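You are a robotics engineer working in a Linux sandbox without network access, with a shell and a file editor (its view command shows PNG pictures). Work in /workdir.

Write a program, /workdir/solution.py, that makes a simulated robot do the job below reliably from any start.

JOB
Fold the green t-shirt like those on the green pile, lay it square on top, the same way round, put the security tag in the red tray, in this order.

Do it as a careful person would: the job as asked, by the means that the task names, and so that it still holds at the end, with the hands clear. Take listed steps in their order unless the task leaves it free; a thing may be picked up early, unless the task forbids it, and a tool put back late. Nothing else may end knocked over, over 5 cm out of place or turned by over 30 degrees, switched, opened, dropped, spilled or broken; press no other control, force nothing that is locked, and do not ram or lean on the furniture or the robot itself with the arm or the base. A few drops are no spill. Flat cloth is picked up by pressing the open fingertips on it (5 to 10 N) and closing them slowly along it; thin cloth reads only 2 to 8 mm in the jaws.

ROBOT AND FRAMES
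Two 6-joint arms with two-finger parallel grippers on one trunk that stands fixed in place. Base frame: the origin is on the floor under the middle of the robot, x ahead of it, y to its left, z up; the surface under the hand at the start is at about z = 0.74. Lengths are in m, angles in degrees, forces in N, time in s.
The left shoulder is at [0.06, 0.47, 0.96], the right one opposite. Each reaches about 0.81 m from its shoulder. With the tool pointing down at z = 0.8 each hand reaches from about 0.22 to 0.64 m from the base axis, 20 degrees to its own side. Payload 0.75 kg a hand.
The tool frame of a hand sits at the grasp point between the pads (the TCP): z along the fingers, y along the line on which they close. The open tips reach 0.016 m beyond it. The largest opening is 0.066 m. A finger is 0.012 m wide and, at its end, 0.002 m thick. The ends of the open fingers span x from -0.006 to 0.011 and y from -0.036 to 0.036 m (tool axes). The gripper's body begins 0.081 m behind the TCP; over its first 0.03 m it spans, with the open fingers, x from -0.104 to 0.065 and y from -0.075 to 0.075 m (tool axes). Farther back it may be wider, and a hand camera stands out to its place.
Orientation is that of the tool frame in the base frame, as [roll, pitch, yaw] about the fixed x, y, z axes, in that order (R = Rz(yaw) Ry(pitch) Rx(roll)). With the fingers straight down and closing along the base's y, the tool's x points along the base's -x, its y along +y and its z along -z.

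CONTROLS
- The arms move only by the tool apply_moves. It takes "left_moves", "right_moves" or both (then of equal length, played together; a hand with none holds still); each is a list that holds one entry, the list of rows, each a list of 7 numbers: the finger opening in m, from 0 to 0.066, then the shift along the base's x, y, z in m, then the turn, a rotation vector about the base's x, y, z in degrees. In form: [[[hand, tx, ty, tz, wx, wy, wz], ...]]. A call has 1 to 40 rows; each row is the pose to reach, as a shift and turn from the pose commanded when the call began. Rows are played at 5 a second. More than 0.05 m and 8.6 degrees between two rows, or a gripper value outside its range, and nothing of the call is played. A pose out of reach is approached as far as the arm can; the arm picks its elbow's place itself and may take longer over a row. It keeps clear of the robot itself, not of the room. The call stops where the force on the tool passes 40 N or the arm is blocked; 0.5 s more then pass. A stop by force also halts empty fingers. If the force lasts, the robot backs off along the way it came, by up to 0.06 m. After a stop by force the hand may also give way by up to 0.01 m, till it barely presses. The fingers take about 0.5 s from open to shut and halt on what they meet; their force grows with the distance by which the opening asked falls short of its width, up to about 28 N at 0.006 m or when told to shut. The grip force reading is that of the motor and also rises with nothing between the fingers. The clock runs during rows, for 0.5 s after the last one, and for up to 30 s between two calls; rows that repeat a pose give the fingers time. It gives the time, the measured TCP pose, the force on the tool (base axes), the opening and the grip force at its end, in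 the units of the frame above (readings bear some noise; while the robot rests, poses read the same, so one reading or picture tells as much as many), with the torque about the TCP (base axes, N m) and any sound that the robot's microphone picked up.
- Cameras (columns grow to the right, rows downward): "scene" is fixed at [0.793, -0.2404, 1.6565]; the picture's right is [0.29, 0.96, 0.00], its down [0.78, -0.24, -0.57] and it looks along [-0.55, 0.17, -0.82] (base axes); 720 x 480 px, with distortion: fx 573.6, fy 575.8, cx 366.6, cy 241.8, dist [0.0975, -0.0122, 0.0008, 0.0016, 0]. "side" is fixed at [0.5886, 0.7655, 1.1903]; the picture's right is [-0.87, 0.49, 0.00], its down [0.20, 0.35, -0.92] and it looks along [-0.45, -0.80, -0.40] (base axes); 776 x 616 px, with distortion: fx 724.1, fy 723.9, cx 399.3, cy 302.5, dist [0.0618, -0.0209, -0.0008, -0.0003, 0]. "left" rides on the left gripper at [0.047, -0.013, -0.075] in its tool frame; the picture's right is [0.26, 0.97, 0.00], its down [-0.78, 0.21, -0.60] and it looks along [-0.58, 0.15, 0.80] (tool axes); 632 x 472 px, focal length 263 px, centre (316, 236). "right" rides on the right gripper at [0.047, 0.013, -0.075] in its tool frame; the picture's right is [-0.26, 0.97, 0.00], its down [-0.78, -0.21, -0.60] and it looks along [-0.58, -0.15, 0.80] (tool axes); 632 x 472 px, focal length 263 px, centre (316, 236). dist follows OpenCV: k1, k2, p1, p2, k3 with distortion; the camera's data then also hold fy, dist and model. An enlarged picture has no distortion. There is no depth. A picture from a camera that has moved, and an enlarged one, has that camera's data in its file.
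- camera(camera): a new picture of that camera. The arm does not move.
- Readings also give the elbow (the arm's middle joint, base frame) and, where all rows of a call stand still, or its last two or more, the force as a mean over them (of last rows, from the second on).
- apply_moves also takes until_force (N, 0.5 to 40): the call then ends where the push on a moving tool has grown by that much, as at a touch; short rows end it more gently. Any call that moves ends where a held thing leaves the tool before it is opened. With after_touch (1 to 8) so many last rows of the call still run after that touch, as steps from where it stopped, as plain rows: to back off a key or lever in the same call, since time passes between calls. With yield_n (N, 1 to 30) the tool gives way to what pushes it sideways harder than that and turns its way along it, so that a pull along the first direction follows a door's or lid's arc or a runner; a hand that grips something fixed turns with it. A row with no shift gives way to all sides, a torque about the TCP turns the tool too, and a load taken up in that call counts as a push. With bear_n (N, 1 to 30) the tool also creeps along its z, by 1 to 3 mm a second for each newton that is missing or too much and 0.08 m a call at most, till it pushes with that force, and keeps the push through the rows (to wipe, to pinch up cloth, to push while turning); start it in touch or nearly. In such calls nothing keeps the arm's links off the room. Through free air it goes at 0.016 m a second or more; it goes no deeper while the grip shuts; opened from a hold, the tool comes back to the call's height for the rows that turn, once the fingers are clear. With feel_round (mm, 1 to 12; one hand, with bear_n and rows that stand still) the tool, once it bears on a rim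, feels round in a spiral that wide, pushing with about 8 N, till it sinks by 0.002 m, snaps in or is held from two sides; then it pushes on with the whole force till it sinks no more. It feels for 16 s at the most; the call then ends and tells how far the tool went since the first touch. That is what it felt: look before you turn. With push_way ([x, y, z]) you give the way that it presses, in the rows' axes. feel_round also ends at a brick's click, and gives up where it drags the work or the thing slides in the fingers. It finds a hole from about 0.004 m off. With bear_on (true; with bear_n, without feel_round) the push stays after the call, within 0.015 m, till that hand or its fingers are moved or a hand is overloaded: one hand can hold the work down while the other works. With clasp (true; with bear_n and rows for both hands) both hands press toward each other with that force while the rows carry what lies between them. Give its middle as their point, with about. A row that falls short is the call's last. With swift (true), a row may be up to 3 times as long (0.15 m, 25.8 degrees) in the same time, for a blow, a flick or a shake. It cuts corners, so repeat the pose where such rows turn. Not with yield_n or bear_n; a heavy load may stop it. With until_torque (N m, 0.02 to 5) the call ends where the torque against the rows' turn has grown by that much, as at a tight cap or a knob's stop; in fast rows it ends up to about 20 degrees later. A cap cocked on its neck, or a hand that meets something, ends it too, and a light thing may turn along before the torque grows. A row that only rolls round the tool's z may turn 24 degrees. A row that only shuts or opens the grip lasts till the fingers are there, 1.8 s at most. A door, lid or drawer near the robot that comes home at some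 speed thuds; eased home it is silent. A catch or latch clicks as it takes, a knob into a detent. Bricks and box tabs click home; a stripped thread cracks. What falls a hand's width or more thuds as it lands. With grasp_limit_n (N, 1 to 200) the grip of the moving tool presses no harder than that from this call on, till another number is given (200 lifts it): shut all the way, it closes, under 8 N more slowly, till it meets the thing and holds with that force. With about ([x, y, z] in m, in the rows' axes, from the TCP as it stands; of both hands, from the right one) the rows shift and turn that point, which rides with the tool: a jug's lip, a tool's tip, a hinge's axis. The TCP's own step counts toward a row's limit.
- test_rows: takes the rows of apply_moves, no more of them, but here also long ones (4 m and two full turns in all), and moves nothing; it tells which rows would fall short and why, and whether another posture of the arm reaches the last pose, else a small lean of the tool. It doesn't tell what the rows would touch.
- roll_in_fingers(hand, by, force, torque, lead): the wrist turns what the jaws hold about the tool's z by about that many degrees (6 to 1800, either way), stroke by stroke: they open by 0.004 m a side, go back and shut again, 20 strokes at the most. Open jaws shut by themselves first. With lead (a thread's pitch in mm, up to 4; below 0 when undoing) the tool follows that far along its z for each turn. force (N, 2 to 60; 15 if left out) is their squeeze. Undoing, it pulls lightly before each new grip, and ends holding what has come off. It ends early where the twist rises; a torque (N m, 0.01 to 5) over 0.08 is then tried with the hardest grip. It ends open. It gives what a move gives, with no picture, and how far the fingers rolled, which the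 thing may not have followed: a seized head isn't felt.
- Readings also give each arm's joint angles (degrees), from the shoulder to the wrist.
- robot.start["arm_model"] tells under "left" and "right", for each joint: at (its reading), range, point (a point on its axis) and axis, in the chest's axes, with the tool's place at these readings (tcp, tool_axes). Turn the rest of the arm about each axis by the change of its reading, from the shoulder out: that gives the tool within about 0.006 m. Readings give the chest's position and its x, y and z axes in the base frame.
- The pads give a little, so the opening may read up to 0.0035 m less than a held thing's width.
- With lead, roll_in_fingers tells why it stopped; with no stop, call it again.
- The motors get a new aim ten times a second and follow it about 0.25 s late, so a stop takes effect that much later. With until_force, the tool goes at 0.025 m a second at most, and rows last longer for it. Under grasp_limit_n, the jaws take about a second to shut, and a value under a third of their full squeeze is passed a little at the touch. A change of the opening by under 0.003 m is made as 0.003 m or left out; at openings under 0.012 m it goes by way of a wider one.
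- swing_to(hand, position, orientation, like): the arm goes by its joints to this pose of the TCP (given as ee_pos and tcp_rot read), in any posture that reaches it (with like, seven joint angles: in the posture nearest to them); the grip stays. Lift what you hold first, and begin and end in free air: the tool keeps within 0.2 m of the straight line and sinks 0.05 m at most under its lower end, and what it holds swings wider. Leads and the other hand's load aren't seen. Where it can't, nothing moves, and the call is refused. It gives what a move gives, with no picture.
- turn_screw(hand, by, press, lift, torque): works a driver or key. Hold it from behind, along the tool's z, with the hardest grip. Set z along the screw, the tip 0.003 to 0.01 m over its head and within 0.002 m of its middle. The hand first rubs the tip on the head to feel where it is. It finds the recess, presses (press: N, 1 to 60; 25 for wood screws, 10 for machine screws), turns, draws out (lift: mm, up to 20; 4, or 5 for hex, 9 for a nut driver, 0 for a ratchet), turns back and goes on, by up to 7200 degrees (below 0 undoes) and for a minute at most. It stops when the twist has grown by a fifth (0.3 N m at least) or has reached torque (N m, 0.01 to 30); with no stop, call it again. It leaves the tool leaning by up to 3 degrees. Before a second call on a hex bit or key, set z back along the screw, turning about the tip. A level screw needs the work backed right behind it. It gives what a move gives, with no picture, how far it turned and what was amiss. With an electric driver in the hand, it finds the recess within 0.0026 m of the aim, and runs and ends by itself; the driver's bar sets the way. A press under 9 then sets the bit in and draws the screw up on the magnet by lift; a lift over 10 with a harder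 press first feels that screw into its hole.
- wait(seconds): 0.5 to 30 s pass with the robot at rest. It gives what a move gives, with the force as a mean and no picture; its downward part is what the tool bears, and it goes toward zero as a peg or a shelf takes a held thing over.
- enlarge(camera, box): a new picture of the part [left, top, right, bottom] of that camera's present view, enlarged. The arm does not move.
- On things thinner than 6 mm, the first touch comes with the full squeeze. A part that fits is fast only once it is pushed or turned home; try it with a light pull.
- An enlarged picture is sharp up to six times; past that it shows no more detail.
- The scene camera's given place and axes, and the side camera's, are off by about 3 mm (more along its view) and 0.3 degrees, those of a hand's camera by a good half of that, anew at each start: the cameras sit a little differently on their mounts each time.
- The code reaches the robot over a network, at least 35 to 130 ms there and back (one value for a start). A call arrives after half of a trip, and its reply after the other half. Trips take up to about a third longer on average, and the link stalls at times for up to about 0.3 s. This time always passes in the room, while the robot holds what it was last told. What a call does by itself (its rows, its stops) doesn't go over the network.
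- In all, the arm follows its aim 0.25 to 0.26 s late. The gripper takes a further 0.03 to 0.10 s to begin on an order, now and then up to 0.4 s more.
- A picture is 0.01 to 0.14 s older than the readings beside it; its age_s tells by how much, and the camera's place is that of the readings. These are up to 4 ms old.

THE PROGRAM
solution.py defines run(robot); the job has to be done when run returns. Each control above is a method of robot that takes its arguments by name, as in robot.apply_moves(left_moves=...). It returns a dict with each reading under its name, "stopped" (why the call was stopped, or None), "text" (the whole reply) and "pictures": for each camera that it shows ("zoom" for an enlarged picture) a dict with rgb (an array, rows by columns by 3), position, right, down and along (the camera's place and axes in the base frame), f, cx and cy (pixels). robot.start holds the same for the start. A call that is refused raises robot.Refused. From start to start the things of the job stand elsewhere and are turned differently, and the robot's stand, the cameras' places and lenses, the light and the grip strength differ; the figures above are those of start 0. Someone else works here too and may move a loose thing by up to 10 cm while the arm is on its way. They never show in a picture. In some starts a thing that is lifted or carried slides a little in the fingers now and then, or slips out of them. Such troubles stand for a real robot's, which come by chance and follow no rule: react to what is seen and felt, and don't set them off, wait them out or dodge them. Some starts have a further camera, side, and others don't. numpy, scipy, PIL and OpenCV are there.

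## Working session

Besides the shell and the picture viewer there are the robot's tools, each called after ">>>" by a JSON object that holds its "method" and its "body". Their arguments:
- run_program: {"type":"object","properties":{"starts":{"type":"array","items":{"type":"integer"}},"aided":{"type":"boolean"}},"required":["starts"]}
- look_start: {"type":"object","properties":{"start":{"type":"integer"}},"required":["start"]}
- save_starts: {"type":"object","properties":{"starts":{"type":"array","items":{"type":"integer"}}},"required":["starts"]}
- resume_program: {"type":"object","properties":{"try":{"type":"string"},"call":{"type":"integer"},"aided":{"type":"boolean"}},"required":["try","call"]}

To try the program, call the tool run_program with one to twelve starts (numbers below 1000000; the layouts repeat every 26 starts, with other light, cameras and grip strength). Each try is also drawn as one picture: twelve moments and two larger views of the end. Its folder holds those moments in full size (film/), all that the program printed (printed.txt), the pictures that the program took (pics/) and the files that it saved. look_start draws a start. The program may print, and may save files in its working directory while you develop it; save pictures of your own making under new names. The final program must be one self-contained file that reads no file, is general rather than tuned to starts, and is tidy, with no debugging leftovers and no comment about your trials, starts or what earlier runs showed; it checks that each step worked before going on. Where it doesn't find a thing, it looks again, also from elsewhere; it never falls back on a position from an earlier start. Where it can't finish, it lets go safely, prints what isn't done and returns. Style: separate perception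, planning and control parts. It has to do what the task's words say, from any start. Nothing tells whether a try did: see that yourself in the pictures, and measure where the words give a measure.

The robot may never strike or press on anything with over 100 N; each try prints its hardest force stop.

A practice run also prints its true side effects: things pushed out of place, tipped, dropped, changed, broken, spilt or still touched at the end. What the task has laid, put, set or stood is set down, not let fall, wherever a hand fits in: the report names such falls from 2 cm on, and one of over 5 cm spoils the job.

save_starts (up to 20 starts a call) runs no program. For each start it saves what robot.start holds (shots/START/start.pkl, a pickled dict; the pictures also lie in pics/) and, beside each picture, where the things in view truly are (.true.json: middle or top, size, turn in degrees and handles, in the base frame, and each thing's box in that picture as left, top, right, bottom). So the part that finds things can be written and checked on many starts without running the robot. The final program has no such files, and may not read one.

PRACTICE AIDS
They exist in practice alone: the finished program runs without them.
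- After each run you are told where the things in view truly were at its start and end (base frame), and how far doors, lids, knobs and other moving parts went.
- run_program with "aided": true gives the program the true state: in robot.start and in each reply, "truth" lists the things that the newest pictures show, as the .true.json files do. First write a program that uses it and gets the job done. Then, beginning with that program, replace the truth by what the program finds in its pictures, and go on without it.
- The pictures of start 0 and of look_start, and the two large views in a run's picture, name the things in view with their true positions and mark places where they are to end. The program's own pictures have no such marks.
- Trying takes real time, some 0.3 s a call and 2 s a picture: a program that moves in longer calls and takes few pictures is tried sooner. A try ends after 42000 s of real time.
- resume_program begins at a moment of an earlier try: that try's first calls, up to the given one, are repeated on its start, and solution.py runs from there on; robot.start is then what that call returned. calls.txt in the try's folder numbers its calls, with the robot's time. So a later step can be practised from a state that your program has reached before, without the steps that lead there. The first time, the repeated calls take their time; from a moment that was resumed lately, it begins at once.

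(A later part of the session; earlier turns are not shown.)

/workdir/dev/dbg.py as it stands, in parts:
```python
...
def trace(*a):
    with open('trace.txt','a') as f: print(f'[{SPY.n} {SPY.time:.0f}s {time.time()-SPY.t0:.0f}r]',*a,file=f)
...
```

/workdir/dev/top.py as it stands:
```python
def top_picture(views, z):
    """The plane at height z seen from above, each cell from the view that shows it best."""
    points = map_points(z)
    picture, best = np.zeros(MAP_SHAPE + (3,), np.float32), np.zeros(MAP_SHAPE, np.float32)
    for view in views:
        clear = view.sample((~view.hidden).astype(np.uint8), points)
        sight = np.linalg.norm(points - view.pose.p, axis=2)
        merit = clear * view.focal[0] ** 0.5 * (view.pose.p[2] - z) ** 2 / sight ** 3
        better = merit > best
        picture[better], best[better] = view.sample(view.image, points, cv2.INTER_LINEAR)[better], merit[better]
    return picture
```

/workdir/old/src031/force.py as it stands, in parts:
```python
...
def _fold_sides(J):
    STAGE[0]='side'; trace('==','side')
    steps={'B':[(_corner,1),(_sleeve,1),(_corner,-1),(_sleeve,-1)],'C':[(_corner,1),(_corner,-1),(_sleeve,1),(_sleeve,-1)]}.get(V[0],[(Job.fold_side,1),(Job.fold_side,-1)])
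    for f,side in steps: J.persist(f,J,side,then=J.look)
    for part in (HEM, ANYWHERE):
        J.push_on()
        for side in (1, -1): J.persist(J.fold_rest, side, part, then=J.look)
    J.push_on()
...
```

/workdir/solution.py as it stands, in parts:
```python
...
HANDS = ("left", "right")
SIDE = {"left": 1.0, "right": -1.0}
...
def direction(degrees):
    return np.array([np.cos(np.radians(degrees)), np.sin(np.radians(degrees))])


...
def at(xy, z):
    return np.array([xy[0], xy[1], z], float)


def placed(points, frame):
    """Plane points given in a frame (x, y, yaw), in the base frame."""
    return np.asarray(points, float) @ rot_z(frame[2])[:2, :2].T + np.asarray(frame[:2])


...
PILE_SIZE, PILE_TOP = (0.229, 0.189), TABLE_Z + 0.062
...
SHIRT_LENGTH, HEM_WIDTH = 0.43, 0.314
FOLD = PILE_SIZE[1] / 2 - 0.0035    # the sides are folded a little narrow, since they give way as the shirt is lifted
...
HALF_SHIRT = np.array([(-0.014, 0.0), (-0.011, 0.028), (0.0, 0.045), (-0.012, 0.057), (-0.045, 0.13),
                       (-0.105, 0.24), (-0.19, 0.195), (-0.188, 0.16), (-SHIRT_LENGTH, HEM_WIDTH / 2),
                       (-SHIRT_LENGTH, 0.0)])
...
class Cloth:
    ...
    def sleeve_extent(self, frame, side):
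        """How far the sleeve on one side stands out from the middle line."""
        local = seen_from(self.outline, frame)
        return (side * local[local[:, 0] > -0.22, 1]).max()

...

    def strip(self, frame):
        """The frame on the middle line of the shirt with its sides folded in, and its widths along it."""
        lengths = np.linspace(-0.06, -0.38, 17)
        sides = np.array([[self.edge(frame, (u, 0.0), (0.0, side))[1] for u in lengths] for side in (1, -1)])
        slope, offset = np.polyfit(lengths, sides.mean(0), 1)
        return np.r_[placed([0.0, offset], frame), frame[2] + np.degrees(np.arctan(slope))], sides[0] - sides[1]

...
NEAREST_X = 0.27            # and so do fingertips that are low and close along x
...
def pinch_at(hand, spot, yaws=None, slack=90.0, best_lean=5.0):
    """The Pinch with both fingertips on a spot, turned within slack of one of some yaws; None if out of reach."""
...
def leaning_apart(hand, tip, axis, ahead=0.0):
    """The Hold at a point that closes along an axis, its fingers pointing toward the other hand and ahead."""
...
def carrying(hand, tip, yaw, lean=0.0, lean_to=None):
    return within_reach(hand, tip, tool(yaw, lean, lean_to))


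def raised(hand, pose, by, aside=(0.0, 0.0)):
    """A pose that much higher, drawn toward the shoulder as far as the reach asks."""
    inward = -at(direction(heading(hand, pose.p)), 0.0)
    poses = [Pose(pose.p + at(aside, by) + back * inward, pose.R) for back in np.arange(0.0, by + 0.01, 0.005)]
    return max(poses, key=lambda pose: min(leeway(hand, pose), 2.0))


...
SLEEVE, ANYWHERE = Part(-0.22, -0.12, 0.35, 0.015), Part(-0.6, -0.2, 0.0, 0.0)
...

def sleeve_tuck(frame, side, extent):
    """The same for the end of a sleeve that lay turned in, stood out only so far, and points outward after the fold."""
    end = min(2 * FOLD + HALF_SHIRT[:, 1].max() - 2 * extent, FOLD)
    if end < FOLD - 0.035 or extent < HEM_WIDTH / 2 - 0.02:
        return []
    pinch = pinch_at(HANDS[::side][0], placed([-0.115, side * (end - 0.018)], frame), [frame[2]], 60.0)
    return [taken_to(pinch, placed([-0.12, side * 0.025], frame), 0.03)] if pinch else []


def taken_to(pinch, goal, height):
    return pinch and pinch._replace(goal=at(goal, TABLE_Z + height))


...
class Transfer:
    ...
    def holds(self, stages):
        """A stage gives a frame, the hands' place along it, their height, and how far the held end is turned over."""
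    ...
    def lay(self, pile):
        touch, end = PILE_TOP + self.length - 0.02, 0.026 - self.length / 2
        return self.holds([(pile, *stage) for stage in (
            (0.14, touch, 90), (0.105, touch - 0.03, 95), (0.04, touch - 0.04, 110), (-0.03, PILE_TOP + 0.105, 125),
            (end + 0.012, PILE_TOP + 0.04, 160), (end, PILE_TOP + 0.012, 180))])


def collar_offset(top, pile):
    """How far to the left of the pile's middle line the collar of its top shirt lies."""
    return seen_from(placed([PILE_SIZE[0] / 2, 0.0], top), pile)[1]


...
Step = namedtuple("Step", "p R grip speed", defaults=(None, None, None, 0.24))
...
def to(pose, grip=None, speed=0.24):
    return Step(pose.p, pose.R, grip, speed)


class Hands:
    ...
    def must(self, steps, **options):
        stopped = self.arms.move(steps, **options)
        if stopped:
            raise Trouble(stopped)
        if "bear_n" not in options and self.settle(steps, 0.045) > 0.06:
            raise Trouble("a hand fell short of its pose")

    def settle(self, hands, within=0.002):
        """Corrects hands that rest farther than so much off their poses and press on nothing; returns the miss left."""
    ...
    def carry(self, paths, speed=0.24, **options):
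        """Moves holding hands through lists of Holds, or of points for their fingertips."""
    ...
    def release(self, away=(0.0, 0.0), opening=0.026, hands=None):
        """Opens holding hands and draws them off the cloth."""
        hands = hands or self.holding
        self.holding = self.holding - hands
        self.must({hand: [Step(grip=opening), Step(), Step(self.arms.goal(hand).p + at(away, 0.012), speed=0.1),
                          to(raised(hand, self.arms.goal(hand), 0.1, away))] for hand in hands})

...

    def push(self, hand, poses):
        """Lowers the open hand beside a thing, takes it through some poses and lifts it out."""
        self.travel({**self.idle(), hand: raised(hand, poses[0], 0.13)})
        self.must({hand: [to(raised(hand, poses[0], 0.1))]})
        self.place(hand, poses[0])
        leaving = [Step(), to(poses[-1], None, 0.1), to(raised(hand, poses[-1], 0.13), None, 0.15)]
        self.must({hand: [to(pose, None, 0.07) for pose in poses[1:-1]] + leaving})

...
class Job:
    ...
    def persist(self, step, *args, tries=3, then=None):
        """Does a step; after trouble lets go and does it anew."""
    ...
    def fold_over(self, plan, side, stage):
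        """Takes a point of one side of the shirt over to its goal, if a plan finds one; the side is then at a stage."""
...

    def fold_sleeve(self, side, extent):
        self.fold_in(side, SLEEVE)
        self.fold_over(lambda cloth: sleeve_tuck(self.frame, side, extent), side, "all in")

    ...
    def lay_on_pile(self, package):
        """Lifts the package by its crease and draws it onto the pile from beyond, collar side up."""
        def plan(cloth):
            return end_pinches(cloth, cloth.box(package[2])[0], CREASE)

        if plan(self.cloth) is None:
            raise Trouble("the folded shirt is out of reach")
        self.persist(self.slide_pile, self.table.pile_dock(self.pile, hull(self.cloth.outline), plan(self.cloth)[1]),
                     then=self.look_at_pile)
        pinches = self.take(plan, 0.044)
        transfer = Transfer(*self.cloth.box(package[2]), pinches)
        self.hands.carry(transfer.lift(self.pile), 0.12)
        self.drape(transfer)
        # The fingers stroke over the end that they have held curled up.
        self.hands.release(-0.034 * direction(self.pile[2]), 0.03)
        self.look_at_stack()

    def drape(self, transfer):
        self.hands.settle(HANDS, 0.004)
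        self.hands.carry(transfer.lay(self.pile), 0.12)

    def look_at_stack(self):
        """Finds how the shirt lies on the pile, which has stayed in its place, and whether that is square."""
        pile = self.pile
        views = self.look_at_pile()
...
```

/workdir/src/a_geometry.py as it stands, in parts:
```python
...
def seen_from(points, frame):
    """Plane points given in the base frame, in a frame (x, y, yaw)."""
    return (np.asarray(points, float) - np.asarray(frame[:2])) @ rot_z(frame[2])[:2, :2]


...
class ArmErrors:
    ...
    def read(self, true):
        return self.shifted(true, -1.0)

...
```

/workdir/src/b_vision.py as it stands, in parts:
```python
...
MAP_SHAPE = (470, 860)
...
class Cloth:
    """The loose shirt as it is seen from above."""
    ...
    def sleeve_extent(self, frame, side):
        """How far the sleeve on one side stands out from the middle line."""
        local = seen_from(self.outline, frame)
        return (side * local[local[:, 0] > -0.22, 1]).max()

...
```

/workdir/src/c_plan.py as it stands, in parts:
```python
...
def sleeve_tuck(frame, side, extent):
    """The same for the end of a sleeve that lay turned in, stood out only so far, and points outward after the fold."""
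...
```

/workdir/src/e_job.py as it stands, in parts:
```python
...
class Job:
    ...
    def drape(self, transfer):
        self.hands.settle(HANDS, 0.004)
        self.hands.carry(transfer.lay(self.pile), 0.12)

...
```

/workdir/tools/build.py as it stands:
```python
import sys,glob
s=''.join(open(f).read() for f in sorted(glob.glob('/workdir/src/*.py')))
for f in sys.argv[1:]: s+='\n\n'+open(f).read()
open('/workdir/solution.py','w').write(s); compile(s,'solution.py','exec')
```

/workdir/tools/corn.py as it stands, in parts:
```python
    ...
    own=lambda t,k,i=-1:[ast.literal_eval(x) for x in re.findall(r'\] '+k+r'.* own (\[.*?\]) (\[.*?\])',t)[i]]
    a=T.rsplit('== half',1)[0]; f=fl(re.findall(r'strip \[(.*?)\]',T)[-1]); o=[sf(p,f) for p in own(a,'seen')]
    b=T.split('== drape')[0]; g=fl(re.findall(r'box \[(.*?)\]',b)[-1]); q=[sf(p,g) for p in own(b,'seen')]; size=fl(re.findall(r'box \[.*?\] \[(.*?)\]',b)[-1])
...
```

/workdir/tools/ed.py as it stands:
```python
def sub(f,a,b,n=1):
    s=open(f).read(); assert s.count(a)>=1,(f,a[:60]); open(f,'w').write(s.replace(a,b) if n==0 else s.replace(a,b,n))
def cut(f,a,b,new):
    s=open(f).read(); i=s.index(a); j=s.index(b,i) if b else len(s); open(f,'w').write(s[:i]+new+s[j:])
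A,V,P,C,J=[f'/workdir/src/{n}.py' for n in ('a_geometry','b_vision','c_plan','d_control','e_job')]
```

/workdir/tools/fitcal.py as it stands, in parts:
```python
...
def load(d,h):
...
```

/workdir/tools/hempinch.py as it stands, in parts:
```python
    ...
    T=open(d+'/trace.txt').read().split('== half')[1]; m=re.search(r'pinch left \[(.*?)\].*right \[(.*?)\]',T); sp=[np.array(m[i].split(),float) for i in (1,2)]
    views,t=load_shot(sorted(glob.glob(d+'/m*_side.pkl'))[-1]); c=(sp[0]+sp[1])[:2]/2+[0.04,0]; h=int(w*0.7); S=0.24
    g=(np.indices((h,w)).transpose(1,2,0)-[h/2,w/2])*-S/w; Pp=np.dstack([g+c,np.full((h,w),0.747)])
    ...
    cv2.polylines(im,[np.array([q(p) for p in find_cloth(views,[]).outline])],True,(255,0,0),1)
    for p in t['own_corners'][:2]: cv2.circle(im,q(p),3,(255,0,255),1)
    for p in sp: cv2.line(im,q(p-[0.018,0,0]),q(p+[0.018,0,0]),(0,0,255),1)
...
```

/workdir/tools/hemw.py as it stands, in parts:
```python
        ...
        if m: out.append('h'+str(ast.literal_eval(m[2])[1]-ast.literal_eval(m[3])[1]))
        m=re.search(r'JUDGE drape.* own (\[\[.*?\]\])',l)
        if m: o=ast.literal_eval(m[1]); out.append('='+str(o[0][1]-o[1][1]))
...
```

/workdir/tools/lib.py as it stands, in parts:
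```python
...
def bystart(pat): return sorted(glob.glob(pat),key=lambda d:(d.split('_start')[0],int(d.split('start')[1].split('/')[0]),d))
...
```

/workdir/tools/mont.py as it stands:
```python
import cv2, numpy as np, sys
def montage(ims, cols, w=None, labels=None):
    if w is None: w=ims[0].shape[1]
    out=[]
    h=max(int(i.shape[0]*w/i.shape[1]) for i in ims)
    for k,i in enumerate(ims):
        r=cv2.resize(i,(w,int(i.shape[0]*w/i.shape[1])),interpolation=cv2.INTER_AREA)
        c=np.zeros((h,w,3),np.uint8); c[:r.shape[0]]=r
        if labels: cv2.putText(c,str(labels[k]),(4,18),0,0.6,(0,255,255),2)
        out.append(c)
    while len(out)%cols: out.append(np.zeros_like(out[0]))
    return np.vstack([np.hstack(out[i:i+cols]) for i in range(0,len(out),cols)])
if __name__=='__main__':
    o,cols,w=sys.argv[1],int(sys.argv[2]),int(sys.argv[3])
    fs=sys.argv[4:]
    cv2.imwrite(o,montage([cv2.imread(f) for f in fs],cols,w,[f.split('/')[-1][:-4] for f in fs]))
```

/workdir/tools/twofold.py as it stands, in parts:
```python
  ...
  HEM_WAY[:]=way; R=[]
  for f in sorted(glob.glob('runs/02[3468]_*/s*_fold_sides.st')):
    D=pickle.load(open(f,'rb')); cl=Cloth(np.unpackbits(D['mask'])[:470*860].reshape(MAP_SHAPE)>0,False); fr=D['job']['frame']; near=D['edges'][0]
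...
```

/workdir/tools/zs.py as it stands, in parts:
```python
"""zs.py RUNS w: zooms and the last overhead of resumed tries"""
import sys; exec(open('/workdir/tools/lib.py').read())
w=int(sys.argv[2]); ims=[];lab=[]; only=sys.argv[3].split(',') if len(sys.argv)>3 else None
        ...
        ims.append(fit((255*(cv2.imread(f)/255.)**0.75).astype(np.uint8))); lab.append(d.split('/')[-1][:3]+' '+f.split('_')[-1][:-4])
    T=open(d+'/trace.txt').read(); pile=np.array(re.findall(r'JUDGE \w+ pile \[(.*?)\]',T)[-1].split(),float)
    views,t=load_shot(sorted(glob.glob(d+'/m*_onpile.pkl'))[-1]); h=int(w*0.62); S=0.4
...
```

View /workdir/view/a.png

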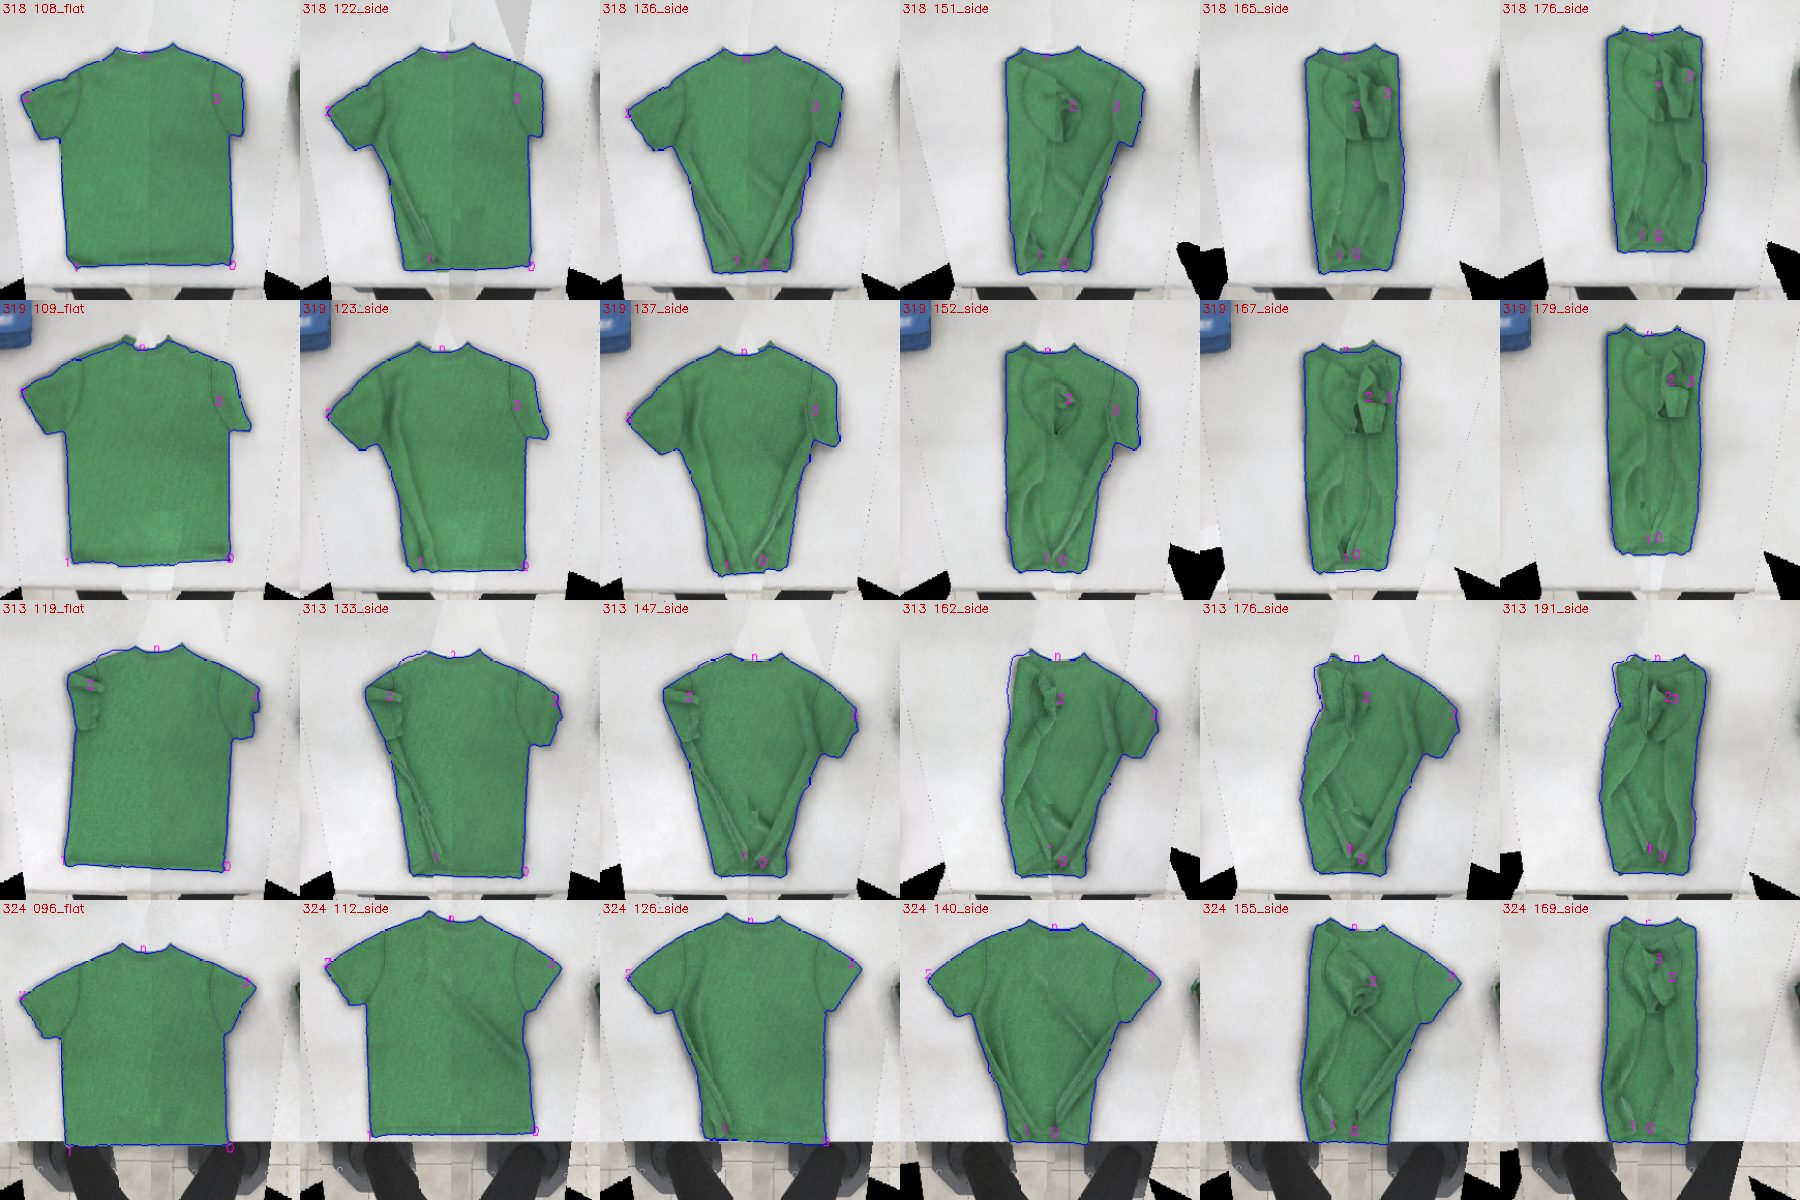

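```bash
cd /workdir && cat > /tmp/h3.py <<'EOF'
import sys,re,ast; exec(open('/workdir/tools/lib.py').read())
rows=[]
for d in bystart('/workdir/runs/031_*')+bystart('/workdir/runs/032_*')+bystart('/workdir/runs/033_*'):
    T=open(d+'/trace.txt').read().replace('\n      own',' own')
    if 'JUDGE' not in T: continue
    st=pickle.load(open(sorted(glob.glob(d+'/s*_fold_sides.st'))[-1],'rb')); c=Cloth(np.unpackbits(st['mask'])[:MAP_SHAPE[0]*MAP_SHAPE[1]].reshape(MAP_SHAPE)>0,False); f=st['job']['frame']
    g=np.array(re.findall(r'strip \[(.*?)\]',T)[-1].split(),float)
    t=pickle.load(open(sorted(glob.glob(d+'/m*_side.pkl'))[-1],'rb'))[1]; t0=pickle.load(open(sorted(glob.glob(d+'/m*_flat.pkl'))[-1],'rb'))[1]
    l=ast.literal_eval(re.search(r'JUDGE drape.* own (\[\[.*?\]\])',T)[1]); L=seen_from(c.outline,f)
    for side,k in ((1,2),(-1,3)):
        e0=c.sleeve_extent(f,side); e1=(side*L[L[:,0]>-0.125,1]).max(); tip0=side*seen_from(t0['own_corners'][k][:2],f)[1]
        if e1<0.205: rows.append((round(e1*1000),round(e0*1000),d[-3:],side,'tip0',round(tip0*1000),round(1000*(t0['own_corners'][k][2]-0.74)),'tuck' if sleeve_tuck(f,side,e0) else '-','strip',round(1000*side*seen_from(t['own_corners'][k][:2],g)[1]),'laid',-side*l[k][1]))
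for r in sorted(rows): print(*r)
EOF
python3 /tmp/h3.py
```

```text
Traceback (most recent call last):
  File "/tmp/h3.py", line 6, in <module>
    st=pickle.load(open(sorted(glob.glob(d+'/s*_fold_sides.st'))[-1],'rb')); c=Cloth(np.unpackbits(st['mask'])[:MAP_SHAPE[0]*MAP_SHAPE[1]].reshape(MAP_SHAPE)>0,False); f=st['job']['frame']
                        ~~~~~~~~~~~~~~~~~~~~~~~~~~~~~~~~~~~~~~~~^^^^
IndexError: list index out of range
```

```bash
cd /workdir && sed -i "s#bystart('/workdir/runs/031_\*')+##" /tmp/h3.py && python3 /tmp/h3.py
```

```text
167 167 295 1 tip0 106 22 tuck strip 35 laid 60
171 171 313 1 tip0 125 23 tuck strip -19 laid -8
174 174 287 1 tip0 121 11 tuck strip 19 laid 26
177 177 320 1 tip0 120 18 tuck strip 0 laid 3
178 178 300 1 tip0 122 17 tuck strip 13 laid 12
181 181 286 -1 tip0 161 1 tuck strip 40 laid 57
181 199 319 -1 tip0 136 1 - strip 71 laid 89
182 182 314 -1 tip0 162 7 tuck strip 37 laid 44
183 183 316 1 tip0 153 29 - strip -10 laid -5
183 195 288 1 tip0 186 12 - strip 13 laid -3
184 192 316 -1 tip0 143 1 - strip 56 laid 65
185 186 315 -1 tip0 153 1 - strip 48 laid 68
186 186 309 -1 tip0 148 1 - strip 54 laid 67
187 187 298 -1 tip0 141 1 - strip 66 laid 57
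188 188 292 1 tip0 137 16 - strip -14 laid -43
188 188 318 -1 tip0 138 1 - strip 69 laid 114
190 190 300 -1 tip0 136 1 - strip 25 laid 30
190 190 303 1 tip0 171 22 - strip 11 laid 6
191 191 314 1 tip0 156 4 - strip 42 laid 63
192 200 293 -1 tip0 153 1 - strip 60 laid 74
196 196 312 -1 tip0 174 1 - strip 33 laid 51
196 208 321 -1 tip0 155 1 - strip 60 laid 67
197 197 301 -1 tip0 183 3 - strip -16 laid 7
199 199 294 -1 tip0 190 1 - strip 30 laid 25
199 201 320 -1 tip0 172 1 - strip 17 laid 30
200 207 287 -1 tip0 178 1 - strip 41 laid 45
201 205 295 -1 tip0 173 1 - strip 27 laid 36
203 203 313 -1 tip0 193 2 - strip 33 laid 40
203 203 317 -1 tip0 174 1 - strip 20 laid 7
204 204 312 1 tip0 187 28 - strip -4 laid -12
204 204 323 1 tip0 191 1 - strip 12 laid 13
205 209 288 -1 tip0 182 1 - strip 34 laid 52
```

```bash
cd /workdir && cat > /tmp/h4.py <<'EOF'
import re,ast,glob,numpy as np
for side,k in ((1,2),(-1,3)):
  out=[];n=0
  for d in sorted(glob.glob('/workdir/runs/02[3-9]_*')+glob.glob('/workdir/runs/03[0-3]_*')):
    try: T=open(d+'/trace.txt').read().replace('\n      own',' own')
    except: continue
    if '== side' not in T or '== flat' not in T: continue
    a=T.split('== side')[0]; m=re.findall(r'\] seen.* own (\[.*?\]) (\[.*?\]) (\[.*?\]) (\[.*?\]) neck (\[.*?\])',a)[-1]; o=[ast.literal_eval(x) for x in m]; n+=1
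    v=side*(o[k][1]-o[4][1])
    if v<0.15: out.append((round(v*1000),round(1000*(o[k][2]-0.74))))
  print(side,n,'under',sorted(v for v,z in out if z<7),'top',sorted(v for v,z in out if z>=7))
EOF
python3 /tmp/h4.py
```

```text
1 96 under [140, 148] top [103, 114, 116, 119, 121, 126, 126, 128, 129, 132, 132, 132, 133, 136, 137, 141, 147, 147, 148]
-1 96 under [121, 124, 127, 132, 132, 133, 135, 136, 137, 138, 138, 138, 139, 139, 139, 140, 141, 141, 145, 146, 146, 147, 147, 147] top [114, 130, 145]
```

```bash
cd /workdir && cat > /tmp/e3.py <<'EOF'
exec(open('/workdir/tools/ed.py').read())
sub(V,'''        """How far the sleeve on one side stands out from the middle line."""
        local = seen_from(self.outline, frame)
        return (side * local[local[:, 0] > -0.22, 1]).max()''','''        """How far the upper part of the sleeve on one side stands out from the middle line."""
        local = seen_from(self.outline, frame)
        return (side * local[local[:, 0] > -0.125, 1]).max()''')
cut(P,'def sleeve_tuck','def taken_to','''def sleeve_tuck(frame, side, extent):
    """The same for the end of a sleeve that lay turned under, stood out only so far, and now points outward."""
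    end = min(2 * FOLD + HALF_SHIRT[:, 1].max() - 2 * extent, FOLD)
    if end < FOLD - 0.048 or extent < HEM_WIDTH / 2 - 0.02:
        return []
    pinch = pinch_at(HANDS[::side][0], placed([-0.105, side * max(end - 0.016, 0.046)], frame), [frame[2]], 60.0)
    return [taken_to(pinch, placed([-0.11, side * 0.023], frame), 0.03)] if pinch else []


''')
cut(J,'    def fold_sleeve','    def strip','''    def tuck_in(self, side, extent):
        self.fold_over(lambda cloth: sleeve_tuck(self.frame, side, extent), side, "all in")

    def fold_sides(self):
        """Folds in the hem's corners, the sleeves and what still stands out; a strip as wide as the pile is left."""
        self.persist(self.push_on, max(self.table.near - 0.01, NEAREST_X - 0.025), then=self.look)
        extent = self.cloth.sleeve_extent(self.frame, -1)
        for side in (1, -1):
            self.persist(self.fold_corner, side, then=self.look)
        for side in (1, -1):
            self.persist(self.fold_in, side, SLEEVE, then=self.look)
        self.persist(self.tuck_in, -1, extent, then=self.look)
        for side in (1, -1):
            self.persist(self.fold_in, side, ANYWHERE, then=self.look)
        self.persist(self.push_on, max(self.table.near - 0.01, NEAREST_X + 0.003), then=self.look)

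''')
sub(P,'''def collar_offset(top, pile):''','''def crease_pats(pile):
    """The Holds in which both hands press on the crease of the shirt on the pile."""
    spots = {hand: placed([0.023 - PILE_SIZE[0] / 2, 0.06 * SIDE[hand]], pile) for hand in HANDS}
    return {hand: leaning_apart(hand, at(spot, PILE_TOP + 0.01), pile[2]) for hand, spot in spots.items()}


def collar_offset(top, pile):''')
sub(C,'''    def push(self, hand, poses):''','''    def pat(self, holds):
        """Presses the nearly shut fingertips on cloth for a moment."""
        def above(height):
            return {hand: [to(raised(hand, carrying(hand, *hold), height), 0.012, 0.1)] for hand, hold in holds.items()}

        self.must(above(0.06))
        self.settle(holds, 0.005)
        self.must(above(0.0))
        self.must({hand: [Step()] * 8 for hand in holds}, bear_n=6, push_way=[0, 0, -1])
        self.must(above(0.1))

    def push(self, hand, poses):''')
sub(J,'''        # The fingers stroke over the end that they have held curled up.
        self.hands.release(-0.034 * direction(self.pile[2]), 0.03)
        self.look_at_stack()
''','''        self.look_at_stack()
''')
sub(J,'''    def drape(self, transfer):
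        self.hands.settle(HANDS, 0.004)
        self.hands.carry(transfer.lay(self.pile), 0.12)
''','''    def drape(self, transfer):
        """Lays the hanging package down, strokes over the end that was held curled up, and pats it flat."""
        self.hands.settle(HANDS, 0.004)
        self.hands.carry(transfer.lay(self.pile), 0.12)
        self.hands.release(-0.034 * direction(self.pile[2]), 0.03)
        self.hands.pat(crease_pats(self.pile))
''')
EOF
python3 /tmp/e3.py; python3 tools/build.py dev/top.py dev/dbg.py dev/hooks.py; for s in 0 12; do python3 tools/mock.py $s 2>&1 | tail -2; done; python3 tools/build.py; awk 'length>120' solution.py; wc -l solution.py; grep -c "trace\|pickle" solution.py
```

```text
ok 362.0000000000003
reach half right [ 0.56 -0.18  1.13] [(3, -3)]
ok 353.4000000000004
2095 solution.py
0
```

>>> {"method": "run_program", "body": {"starts": [322,325,326,327,328,329,330,331,332,333,334,335]}}

```text
start 322: the program ran to its end; ended at 580 s after 357 calls; force stops 0; side effects: none; picture: runs/040_start322/film.png
truly, at the start (base frame, m): green t-shirt middle [0.393, 0.035, 0.768], its own corners (two of the hem, then the upper outer ends) [[0.451, -0.017, 0.742], [0.359, 0.01, 0.741], [0.45, 0.101, 0.741], [0.438, 0.057, 0.777]], the middle of its top edge [0.427, 0.064, 0.769], 22% lying open; security tag middle [0.298, -0.203, 0.751], turned 24.0 degrees; red tray top [0.419, 0.318, 0.744], turned 60.0 degrees; red tray middle [0.419, 0.318, 0.755], turned -120.0 degrees; folded green t-shirt middle [0.503, -0.312, 0.792], turned -69.0 degrees; folded green t-shirt middle [0.51, -0.319, 0.771], turned -68.0 degrees; folded green t-shirt middle [0.513, -0.309, 0.75], turned -71.0 degrees; folded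 blue t-shirt middle [0.739, 0.486, 0.812], turned -90.0 degrees; folded blue t-shirt middle [0.743, 0.49, 0.791], turned -89.0 degrees; folded blue t-shirt middle [0.737, 0.491, 0.771], turned -90.0 degrees; folded blue t-shirt middle [0.735, 0.486, 0.75], turned -89.0 degrees
truly, at the end (base frame, m): green t-shirt middle [0.48, -0.305, 0.813], its own corners (two of the hem, then the upper outer ends) [[0.531, -0.192, 0.803], [0.588, -0.378, 0.792], [0.476, -0.255, 0.815], [0.539, -0.283, 0.811]], the middle of its top edge [0.595, -0.266, 0.794], 32% lying open; security tag middle [0.418, 0.317, 0.755], turned 9.0 degrees; red tray top [0.419, 0.317, 0.744], turned 60.0 degrees; folded green t-shirt middle [0.483, -0.311, 0.792], turned -66.0 degrees; red tray middle [0.419, 0.317, 0.755], turned -120.0 degrees; folded green t-shirt middle [0.491, -0.316, 0.771], turned -67.0 degrees; folded green t-shirt middle [0.493, -0.308, 0.75], turned -70.0 degrees

start 325: the program ran to its end; ended at 558 s after 352 calls; force stops 0; side effects: none; picture: runs/040_start325/film.png
truly, at the start (base frame, m): green t-shirt middle [0.483, -0.13, 0.768], its own corners (two of the hem, then the upper outer ends) [[0.53, -0.193, 0.742], [0.444, -0.148, 0.741], [0.552, -0.077, 0.741], [0.531, -0.118, 0.776]], the middle of its top edge [0.522, -0.109, 0.769], 22% lying open; security tag middle [0.268, -0.406, 0.751], turned 156.0 degrees; red tray top [0.484, 0.155, 0.744], turned 72.0 degrees; red tray middle [0.484, 0.155, 0.755], turned -108.0 degrees; folded green t-shirt middle [0.587, -0.432, 0.792], turned -101.0 degrees
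truly, at the end (base frame, m): green t-shirt middle [0.591, -0.406, 0.815], its own corners (two of the hem, then the upper outer ends) [[0.649, -0.366, 0.817], [0.683, -0.473, 0.81], [0.646, -0.398, 0.822], [0.638, -0.387, 0.812]], the middle of its top edge [0.713, -0.432, 0.804], 30% lying open; security tag middle [0.485, 0.153, 0.755], turned 157.0 degrees; red tray top [0.484, 0.154, 0.744], turned 72.0 degrees; folded green t-shirt middle [0.602, -0.419, 0.792], turned -99.0 degrees; folded green t-shirt middle [0.604, -0.418, 0.771], turned -93.0 degrees; folded green t-shirt middle [0.608, -0.414, 0.75], turned -95.0 degrees; red tray middle [0.484, 0.154, 0.755], turned -108.0 degrees

start 326: the program ran to its end; ended at 553 s after 361 calls; force stops 0; side effects: none; picture: runs/040_start326/film.png
truly, at the start (base frame, m): green t-shirt middle [0.418, -0.068, 0.768], its own corners (two of the hem, then the upper outer ends) [[0.484, -0.108, 0.742], [0.389, -0.099, 0.741], [0.462, 0.008, 0.741], [0.458, -0.038, 0.776]], the middle of its top edge [0.446, -0.033, 0.769], 22% lying open; security tag middle [0.351, -0.372, 0.751], turned -168.0 degrees; red tray top [0.377, 0.199, 0.744], turned 127.0 degrees; red tray middle [0.377, 0.199, 0.755], turned -53.0 degrees; folded green t-shirt middle [0.541, -0.498, 0.792], turned -79.0 degrees; folded green t-shirt middle [0.547, -0.499, 0.771], turned -78.0 degrees; folded green t-shirt middle [0.551, -0.492, 0.75], turned -80.0 degrees
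truly, at the end (base frame, m): green t-shirt middle [0.503, -0.496, 0.816], its own corners (two of the hem, then the upper outer ends) [[0.571, -0.464, 0.812], [0.579, -0.561, 0.807], [0.549, -0.447, 0.826], [0.575, -0.451, 0.806]], the middle of its top edge [0.629, -0.484, 0.804], 29% lying open; security tag middle [0.373, 0.196, 0.755], turned -167.0 degrees; red tray top [0.374, 0.194, 0.744], turned 127.0 degrees; folded green t-shirt middle [0.516, -0.494, 0.792], turned -80.0 degrees; folded green t-shirt middle [0.523, -0.491, 0.771], turned -79.0 degrees; red tray middle [0.374, 0.194, 0.755], turned -53.0 degrees; folded green t-shirt middle [0.526, -0.487, 0.75], turned -80.0 degrees

start 327: the program ran to its end; ended at 630 s after 381 calls; force stops 0; side effects: none; picture: runs/040_start327/film.png
truly, at the start (base frame, m): green t-shirt middle [0.604, -0.102, 0.768], its own corners (two of the hem, then the upper outer ends) [[0.662, -0.154, 0.742], [0.569, -0.127, 0.741], [0.662, -0.036, 0.741], [0.649, -0.081, 0.776]], the middle of its top edge [0.638, -0.073, 0.769], 22% lying open; security tag middle [0.505, -0.375, 0.751], turned -74.0 degrees; red tray top [0.475, 0.246, 0.744], turned 72.0 degrees; red tray middle [0.475, 0.246, 0.755], turned -108.0 degrees
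truly, at the end (base frame, m): green t-shirt middle [0.583, -0.562, 0.815], its own corners (two of the hem, then the upper outer ends) [[0.656, -0.551, 0.809], [0.589, -0.673, 0.815], [0.619, -0.581, 0.81], [0.653, -0.573, 0.818]], the middle of its top edge [0.709, -0.598, 0.792], 33% lying open; security tag middle [0.471, 0.246, 0.755], turned -71.0 degrees; red tray top [0.474, 0.246, 0.744], turned 72.0 degrees; red tray middle [0.474, 0.246, 0.755], turned -108.0 degrees; folded green t-shirt middle [0.589, -0.575, 0.792], turned -109.0 degrees; folded green t-shirt middle [0.59, -0.578, 0.771], turned -107.0 degrees; folded green t-shirt middle [0.595, -0.571, 0.75], turned -108.0 degrees

start 328: the program ran to its end; ended at 556 s after 357 calls; force stops 0; side effects: none; picture: runs/040_start328/film.png
truly, at the start (base frame, m): green t-shirt middle [0.461, 0.154, 0.768], its own corners (two of the hem, then the upper outer ends) [[0.509, 0.093, 0.742], [0.423, 0.135, 0.741], [0.528, 0.209, 0.741], [0.509, 0.167, 0.777]], the middle of its top edge [0.499, 0.176, 0.769], 22% lying open; security tag middle [0.35, -0.375, 0.751], turned 173.0 degrees; red tray top [0.382, 0.363, 0.744], turned 63.0 degrees; red tray middle [0.382, 0.363, 0.755], turned -117.0 degrees; folded green t-shirt middle [0.422, -0.182, 0.792], turned -101.0 degrees; folded green t-shirt middle [0.424, -0.197, 0.771], turned -100.0 degrees; folded green t-shirt middle [0.43, -0.19, 0.75], turned -103.0 degrees
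truly, at the end (base frame, m): green t-shirt middle [0.417, -0.191, 0.814], its own corners (two of the hem, then the upper outer ends) [[0.515, -0.148, 0.807], [0.486, -0.26, 0.81], [0.478, -0.197, 0.823], [0.427, -0.236, 0.811]], the middle of its top edge [0.534, -0.202, 0.804], 29% lying open; security tag middle [0.377, 0.362, 0.755], turned 159.0 degrees; red tray top [0.383, 0.36, 0.744], turned 63.0 degrees; red tray middle [0.383, 0.36, 0.755], turned -117.0 degrees; folded green t-shirt middle [0.421, -0.188, 0.792], turned -100.0 degrees; folded green t-shirt middle [0.425, -0.191, 0.771], turned -94.0 degrees; folded green t-shirt middle [0.431, -0.187, 0.75], turned -96.0 degrees

start 329: the program ran to its end; ended at 598 s after 375 calls; force stops 0; side effects: none; picture: runs/040_start329/film.png
truly, at the start (base frame, m): green t-shirt middle [0.553, -0.184, 0.768], its own corners (two of the hem, then the upper outer ends) [[0.581, -0.257, 0.742], [0.511, -0.191, 0.741], [0.634, -0.152, 0.741], [0.603, -0.185, 0.777]], the middle of its top edge [0.597, -0.174, 0.769], 22% lying open; security tag middle [0.327, -0.4, 0.751], turned 85.0 degrees; red tray top [0.412, 0.147, 0.744], turned 61.0 degrees; red tray middle [0.412, 0.147, 0.755], turned -119.0 degrees; folded green t-shirt middle [0.587, -0.642, 0.792], turned -73.0 degrees; folded green t-shirt middle [0.593, -0.646, 0.771], turned -72.0 degrees
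truly, at the end (base frame, m): green t-shirt middle [0.577, -0.654, 0.817], its own corners (two of the hem, then the upper outer ends) [[0.679, -0.602, 0.807], [0.649, -0.684, 0.811], [0.582, -0.677, 0.813], [0.621, -0.643, 0.819]], the middle of its top edge [0.689, -0.617, 0.801], 28% lying open; security tag middle [0.414, 0.145, 0.755], turned 85.0 degrees; red tray top [0.415, 0.144, 0.744], turned 61.0 degrees; red tray middle [0.415, 0.144, 0.755], turned -119.0 degrees

start 330: the program ran to its end; ended at 602 s after 363 calls; force stops 0; side effects: none; picture: runs/040_start330/film.png
truly, at the start (base frame, m): green t-shirt middle [0.373, 0.032, 0.768], its own corners (two of the hem, then the upper outer ends) [[0.418, -0.032, 0.742], [0.334, 0.016, 0.741], [0.444, 0.083, 0.741], [0.422, 0.043, 0.777]], the middle of its top edge [0.413, 0.052, 0.769], 22% lying open; security tag middle [0.314, -0.277, 0.751], turned 151.0 degrees; red tray top [0.455, 0.27, 0.744], turned 51.0 degrees; red tray middle [0.455, 0.27, 0.755], turned -129.0 degrees; folded green t-shirt middle [0.395, -0.454, 0.792], turned -84.0 degrees; folded green t-shirt middle [0.401, -0.455, 0.771], turned -83.0 degrees; folded green t-shirt middle [0.406, -0.45, 0.75], turned -85.0 degrees
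truly, at the end (base frame, m): green t-shirt middle [0.365, -0.444, 0.815], its own corners (two of the hem, then the upper outer ends) [[0.445, -0.391, 0.807], [0.438, -0.477, 0.815], [0.392, -0.445, 0.817], [0.421, -0.397, 0.815]], the middle of its top edge [0.492, -0.435, 0.804], 31% lying open; security tag middle [0.46, 0.268, 0.755], turned 138.0 degrees; red tray top [0.461, 0.268, 0.744], turned 52.0 degrees; folded green t-shirt middle [0.384, -0.446, 0.792], turned -87.0 degrees; folded green t-shirt middle [0.394, -0.444, 0.771], turned -85.0 degrees; folded green t-shirt middle [0.4, -0.44, 0.75], turned -88.0 degrees; red tray middle [0.461, 0.268, 0.755], turned -128.0 degrees

start 331: the program ran to its end; ended at 623 s after 382 calls; force stops 0; side effects: none; picture: runs/040_start331/film.png
truly, at the start (base frame, m): green t-shirt middle [0.457, -0.089, 0.768], its own corners (two of the hem, then the upper outer ends) [[0.514, -0.142, 0.742], [0.422, -0.113, 0.741], [0.516, -0.025, 0.741], [0.503, -0.069, 0.776]], the middle of its top edge [0.492, -0.061, 0.769], 22% lying open; security tag middle [0.284, -0.275, 0.751], turned -111.0 degrees; red tray top [0.374, 0.262, 0.744], turned 120.0 degrees; red tray middle [0.374, 0.262, 0.755], turned -60.0 degrees; folded green t-shirt middle [0.58, -0.379, 0.792], turned -108.0 degrees; folded green t-shirt middle [0.58, -0.389, 0.771], turned -107.0 degrees
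truly, at the end (base frame, m): green t-shirt middle [0.554, -0.365, 0.816], its own corners (two of the hem, then the upper outer ends) [[0.66, -0.338, 0.806], [0.594, -0.435, 0.811], [0.559, -0.41, 0.811], [0.63, -0.347, 0.811]], the middle of its top edge [0.673, -0.414, 0.804], 29% lying open; security tag middle [0.378, 0.258, 0.755], turned -112.0 degrees; red tray top [0.377, 0.261, 0.744], turned 120.0 degrees; red tray middle [0.377, 0.261, 0.755], turned -60.0 degrees; folded green t-shirt middle [0.566, -0.373, 0.792], turned -107.0 degrees; folded green t-shirt middle [0.567, -0.38, 0.771], turned -104.0 degrees; folded green t-shirt middle [0.571, -0.374, 0.75], turned -106.0 degrees

start 332: the program ran to its end; ended at 587 s after 356 calls; force stops 0; side effects: none; picture: runs/040_start332/film.png
truly, at the start (base frame, m): green t-shirt middle [0.509, 0.153, 0.768], its own corners (two of the hem, then the upper outer ends) [[0.574, 0.109, 0.742], [0.479, 0.124, 0.741], [0.557, 0.226, 0.741], [0.551, 0.18, 0.776]], the middle of its top edge [0.539, 0.186, 0.769], 22% lying open; security tag middle [0.408, -0.153, 0.751], turned 160.0 degrees; red tray top [0.377, 0.383, 0.744], turned 60.0 degrees; red tray middle [0.377, 0.383, 0.755], turned -120.0 degrees; folded green t-shirt middle [0.633, -0.2, 0.792], turned -98.0 degrees; folded green t-shirt middle [0.636, -0.213, 0.771], turned -97.0 degrees; folded green t-shirt middle [0.642, -0.209, 0.75], turned -99.0 degrees
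truly, at the end (base frame, m): green t-shirt middle [0.628, -0.179, 0.817], its own corners (two of the hem, then the upper outer ends) [[0.714, -0.129, 0.811], [0.656, -0.246, 0.808], [0.694, -0.158, 0.823], [0.686, -0.148, 0.808]], the middle of its top edge [0.757, -0.198, 0.8], 31% lying open; security tag middle [0.374, 0.379, 0.755], turned 162.0 degrees; red tray top [0.378, 0.379, 0.744], turned 60.0 degrees; red tray middle [0.378, 0.379, 0.755], turned -120.0 degrees

start 333: the program ran to its end; ended at 532 s after 333 calls; force stops 0; side effects: none; picture: runs/040_start333/film.png
truly, at the start (base frame, m): green t-shirt middle [0.495, 0.029, 0.768], its own corners (two of the hem, then the upper outer ends) [[0.561, -0.012, 0.742], [0.465, -0.001, 0.741], [0.541, 0.103, 0.741], [0.536, 0.058, 0.777]], the middle of its top edge [0.524, 0.063, 0.769], 22% lying open; security tag middle [0.343, -0.251, 0.751], turned -153.0 degrees; red tray top [0.335, 0.282, 0.744], turned 106.0 degrees; red tray middle [0.335, 0.282, 0.755], turned -74.0 degrees; folded green t-shirt middle [0.557, -0.39, 0.792], turned -115.0 degrees; folded green t-shirt middle [0.555, -0.394, 0.771], turned -114.0 degrees; folded green t-shirt middle [0.563, -0.39, 0.75], turned -117.0 degrees
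truly, at the end (base frame, m): green t-shirt middle [0.537, -0.376, 0.817], its own corners (two of the hem, then the upper outer ends) [[0.607, -0.388, 0.816], [0.567, -0.461, 0.811], [0.574, -0.369, 0.832], [0.62, -0.372, 0.823]], the middle of its top edge [0.645, -0.43, 0.803], 28% lying open; security tag middle [0.336, 0.282, 0.755], turned -146.0 degrees; red tray top [0.337, 0.281, 0.744], turned 106.0 degrees; red tray middle [0.337, 0.281, 0.755], turned -74.0 degrees; folded green t-shirt middle [0.543, -0.383, 0.792], turned -116.0 degrees; folded green t-shirt middle [0.542, -0.384, 0.771], turned -113.0 degrees; folded green t-shirt middle [0.545, -0.378, 0.75], turned -115.0 degrees

start 334: the program ran to its end; ended at 558 s after 350 calls; force stops 0; side effects: none; picture: runs/040_start334/film.png
truly, at the start (base frame, m): green t-shirt middle [0.429, -0.072, 0.768], its own corners (two of the hem, then the upper outer ends) [[0.497, -0.11, 0.742], [0.401, -0.103, 0.741], [0.471, 0.005, 0.741], [0.469, -0.041, 0.776]], the middle of its top edge [0.456, -0.036, 0.769], 22% lying open; security tag middle [0.399, -0.483, 0.751], turned 101.0 degrees; red tray top [0.499, 0.248, 0.744], turned 73.0 degrees; folded green t-shirt middle [0.583, -0.388, 0.792], turned -95.0 degrees; folded green t-shirt middle [0.586, -0.398, 0.771], turned -94.0 degrees; folded green t-shirt middle [0.592, -0.395, 0.75], turned -97.0 degrees; red tray middle [0.499, 0.248, 0.755], turned -107.0 degrees
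truly, at the end (base frame, m): green t-shirt middle [0.588, -0.361, 0.815], its own corners (two of the hem, then the upper outer ends) [[0.667, -0.336, 0.808], [0.651, -0.454, 0.804], [0.642, -0.326, 0.827], [0.642, -0.305, 0.821]], the middle of its top edge [0.713, -0.371, 0.792], 31% lying open; security tag middle [0.499, 0.244, 0.755], turned 101.0 degrees; red tray top [0.501, 0.246, 0.744], turned 73.0 degrees; folded green t-shirt middle [0.591, -0.365, 0.792], turned -91.0 degrees; red tray middle [0.501, 0.246, 0.755], turned -107.0 degrees; folded green t-shirt middle [0.595, -0.368, 0.771], turned -89.0 degrees; folded green t-shirt middle [0.597, -0.362, 0.75], turned -91.0 degrees

start 335: the program ran to its end; ended at 548 s after 350 calls; force stops 0; side effects: none; picture: runs/040_start335/film.png
truly, at the start (base frame, m): green t-shirt middle [0.485, -0.194, 0.768], its own corners (two of the hem, then the upper outer ends) [[0.526, -0.26, 0.742], [0.445, -0.209, 0.741], [0.558, -0.147, 0.741], [0.534, -0.186, 0.776]], the middle of its top edge [0.525, -0.176, 0.769], 22% lying open; security tag middle [0.296, -0.434, 0.751], turned 156.0 degrees; red tray top [0.353, 0.057, 0.744], turned 73.0 degrees; red tray middle [0.353, 0.057, 0.755], turned -107.0 degrees; folded green t-shirt middle [0.541, -0.501, 0.792], turned -98.0 degrees; folded green t-shirt middle [0.543, -0.513, 0.771], turned -97.0 degrees; folded green t-shirt middle [0.549, -0.51, 0.75], turned -100.0 degrees
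truly, at the end (base frame, m): green t-shirt middle [0.521, -0.511, 0.816], its own corners (two of the hem, then the upper outer ends) [[0.607, -0.5, 0.807], [0.569, -0.582, 0.811], [0.59, -0.524, 0.813], [0.573, -0.476, 0.822]], the middle of its top edge [0.637, -0.541, 0.798], 29% lying open; security tag middle [0.356, 0.059, 0.755], turned 141.0 degrees; red tray top [0.355, 0.056, 0.744], turned 73.0 degrees; folded green t-shirt middle [0.524, -0.512, 0.792], turned -102.0 degrees; folded green t-shirt middle [0.525, -0.521, 0.771], turned -100.0 degrees; folded green t-shirt middle [0.528, -0.516, 0.75], turned -101.0 degrees
```

```bash
cd /workdir; cp -r src old/src040; cp solution.py old/solution040.py; cat tools/ends.py; python3 tools/ends.py 040 420
```

```text
"""ends.py RUN [w]: the last overhead pictures of the stack in unaided tries"""
import sys; exec(open('/workdir/tools/lib.py').read())
w=int(sys.argv[2]) if len(sys.argv)>2 else 300; ims=[];lab=[]
for d in sum([bystart(f'/workdir/runs/{r}'+('' if 'start' in r else '_*')) for r in sys.argv[1].split(',')],[]):
    fs=sorted(glob.glob(d+'/pics/*_right.png')); best=[]
    for f in fs[::-1][:22]:
        n=int(f.split('/')[-1][:3]); v=load_pics(d,n,n)[-1]
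        S=[s for s in sightings_in(v) if s.kind=='green print']
        if S and distance(S[0].spot,v.pose.p[:2])<0.2 and v.pose.p[2]>1.1: best.append((v,S[0]))
        if len(best)==2: break
    v,s=min(best,key=lambda b:distance(b[1].spot,b[0].pose.p[:2])); c=v.on_plane(s.pixel,0.835)[0]
    g=(np.indices((w,w)).transpose(1,2,0)-w/2)*-0.36/w; Pp=np.dstack([g+c+[0.025,0],np.full((w,w),0.825)])
    ims.append(bgr(v.sample(v.image,Pp,cv2.INTER_LINEAR)).copy()); lab.append(d.split('start')[-1]+' '+str(v.n))
save(ims,lab,min(len(ims),1800//w),w)
```

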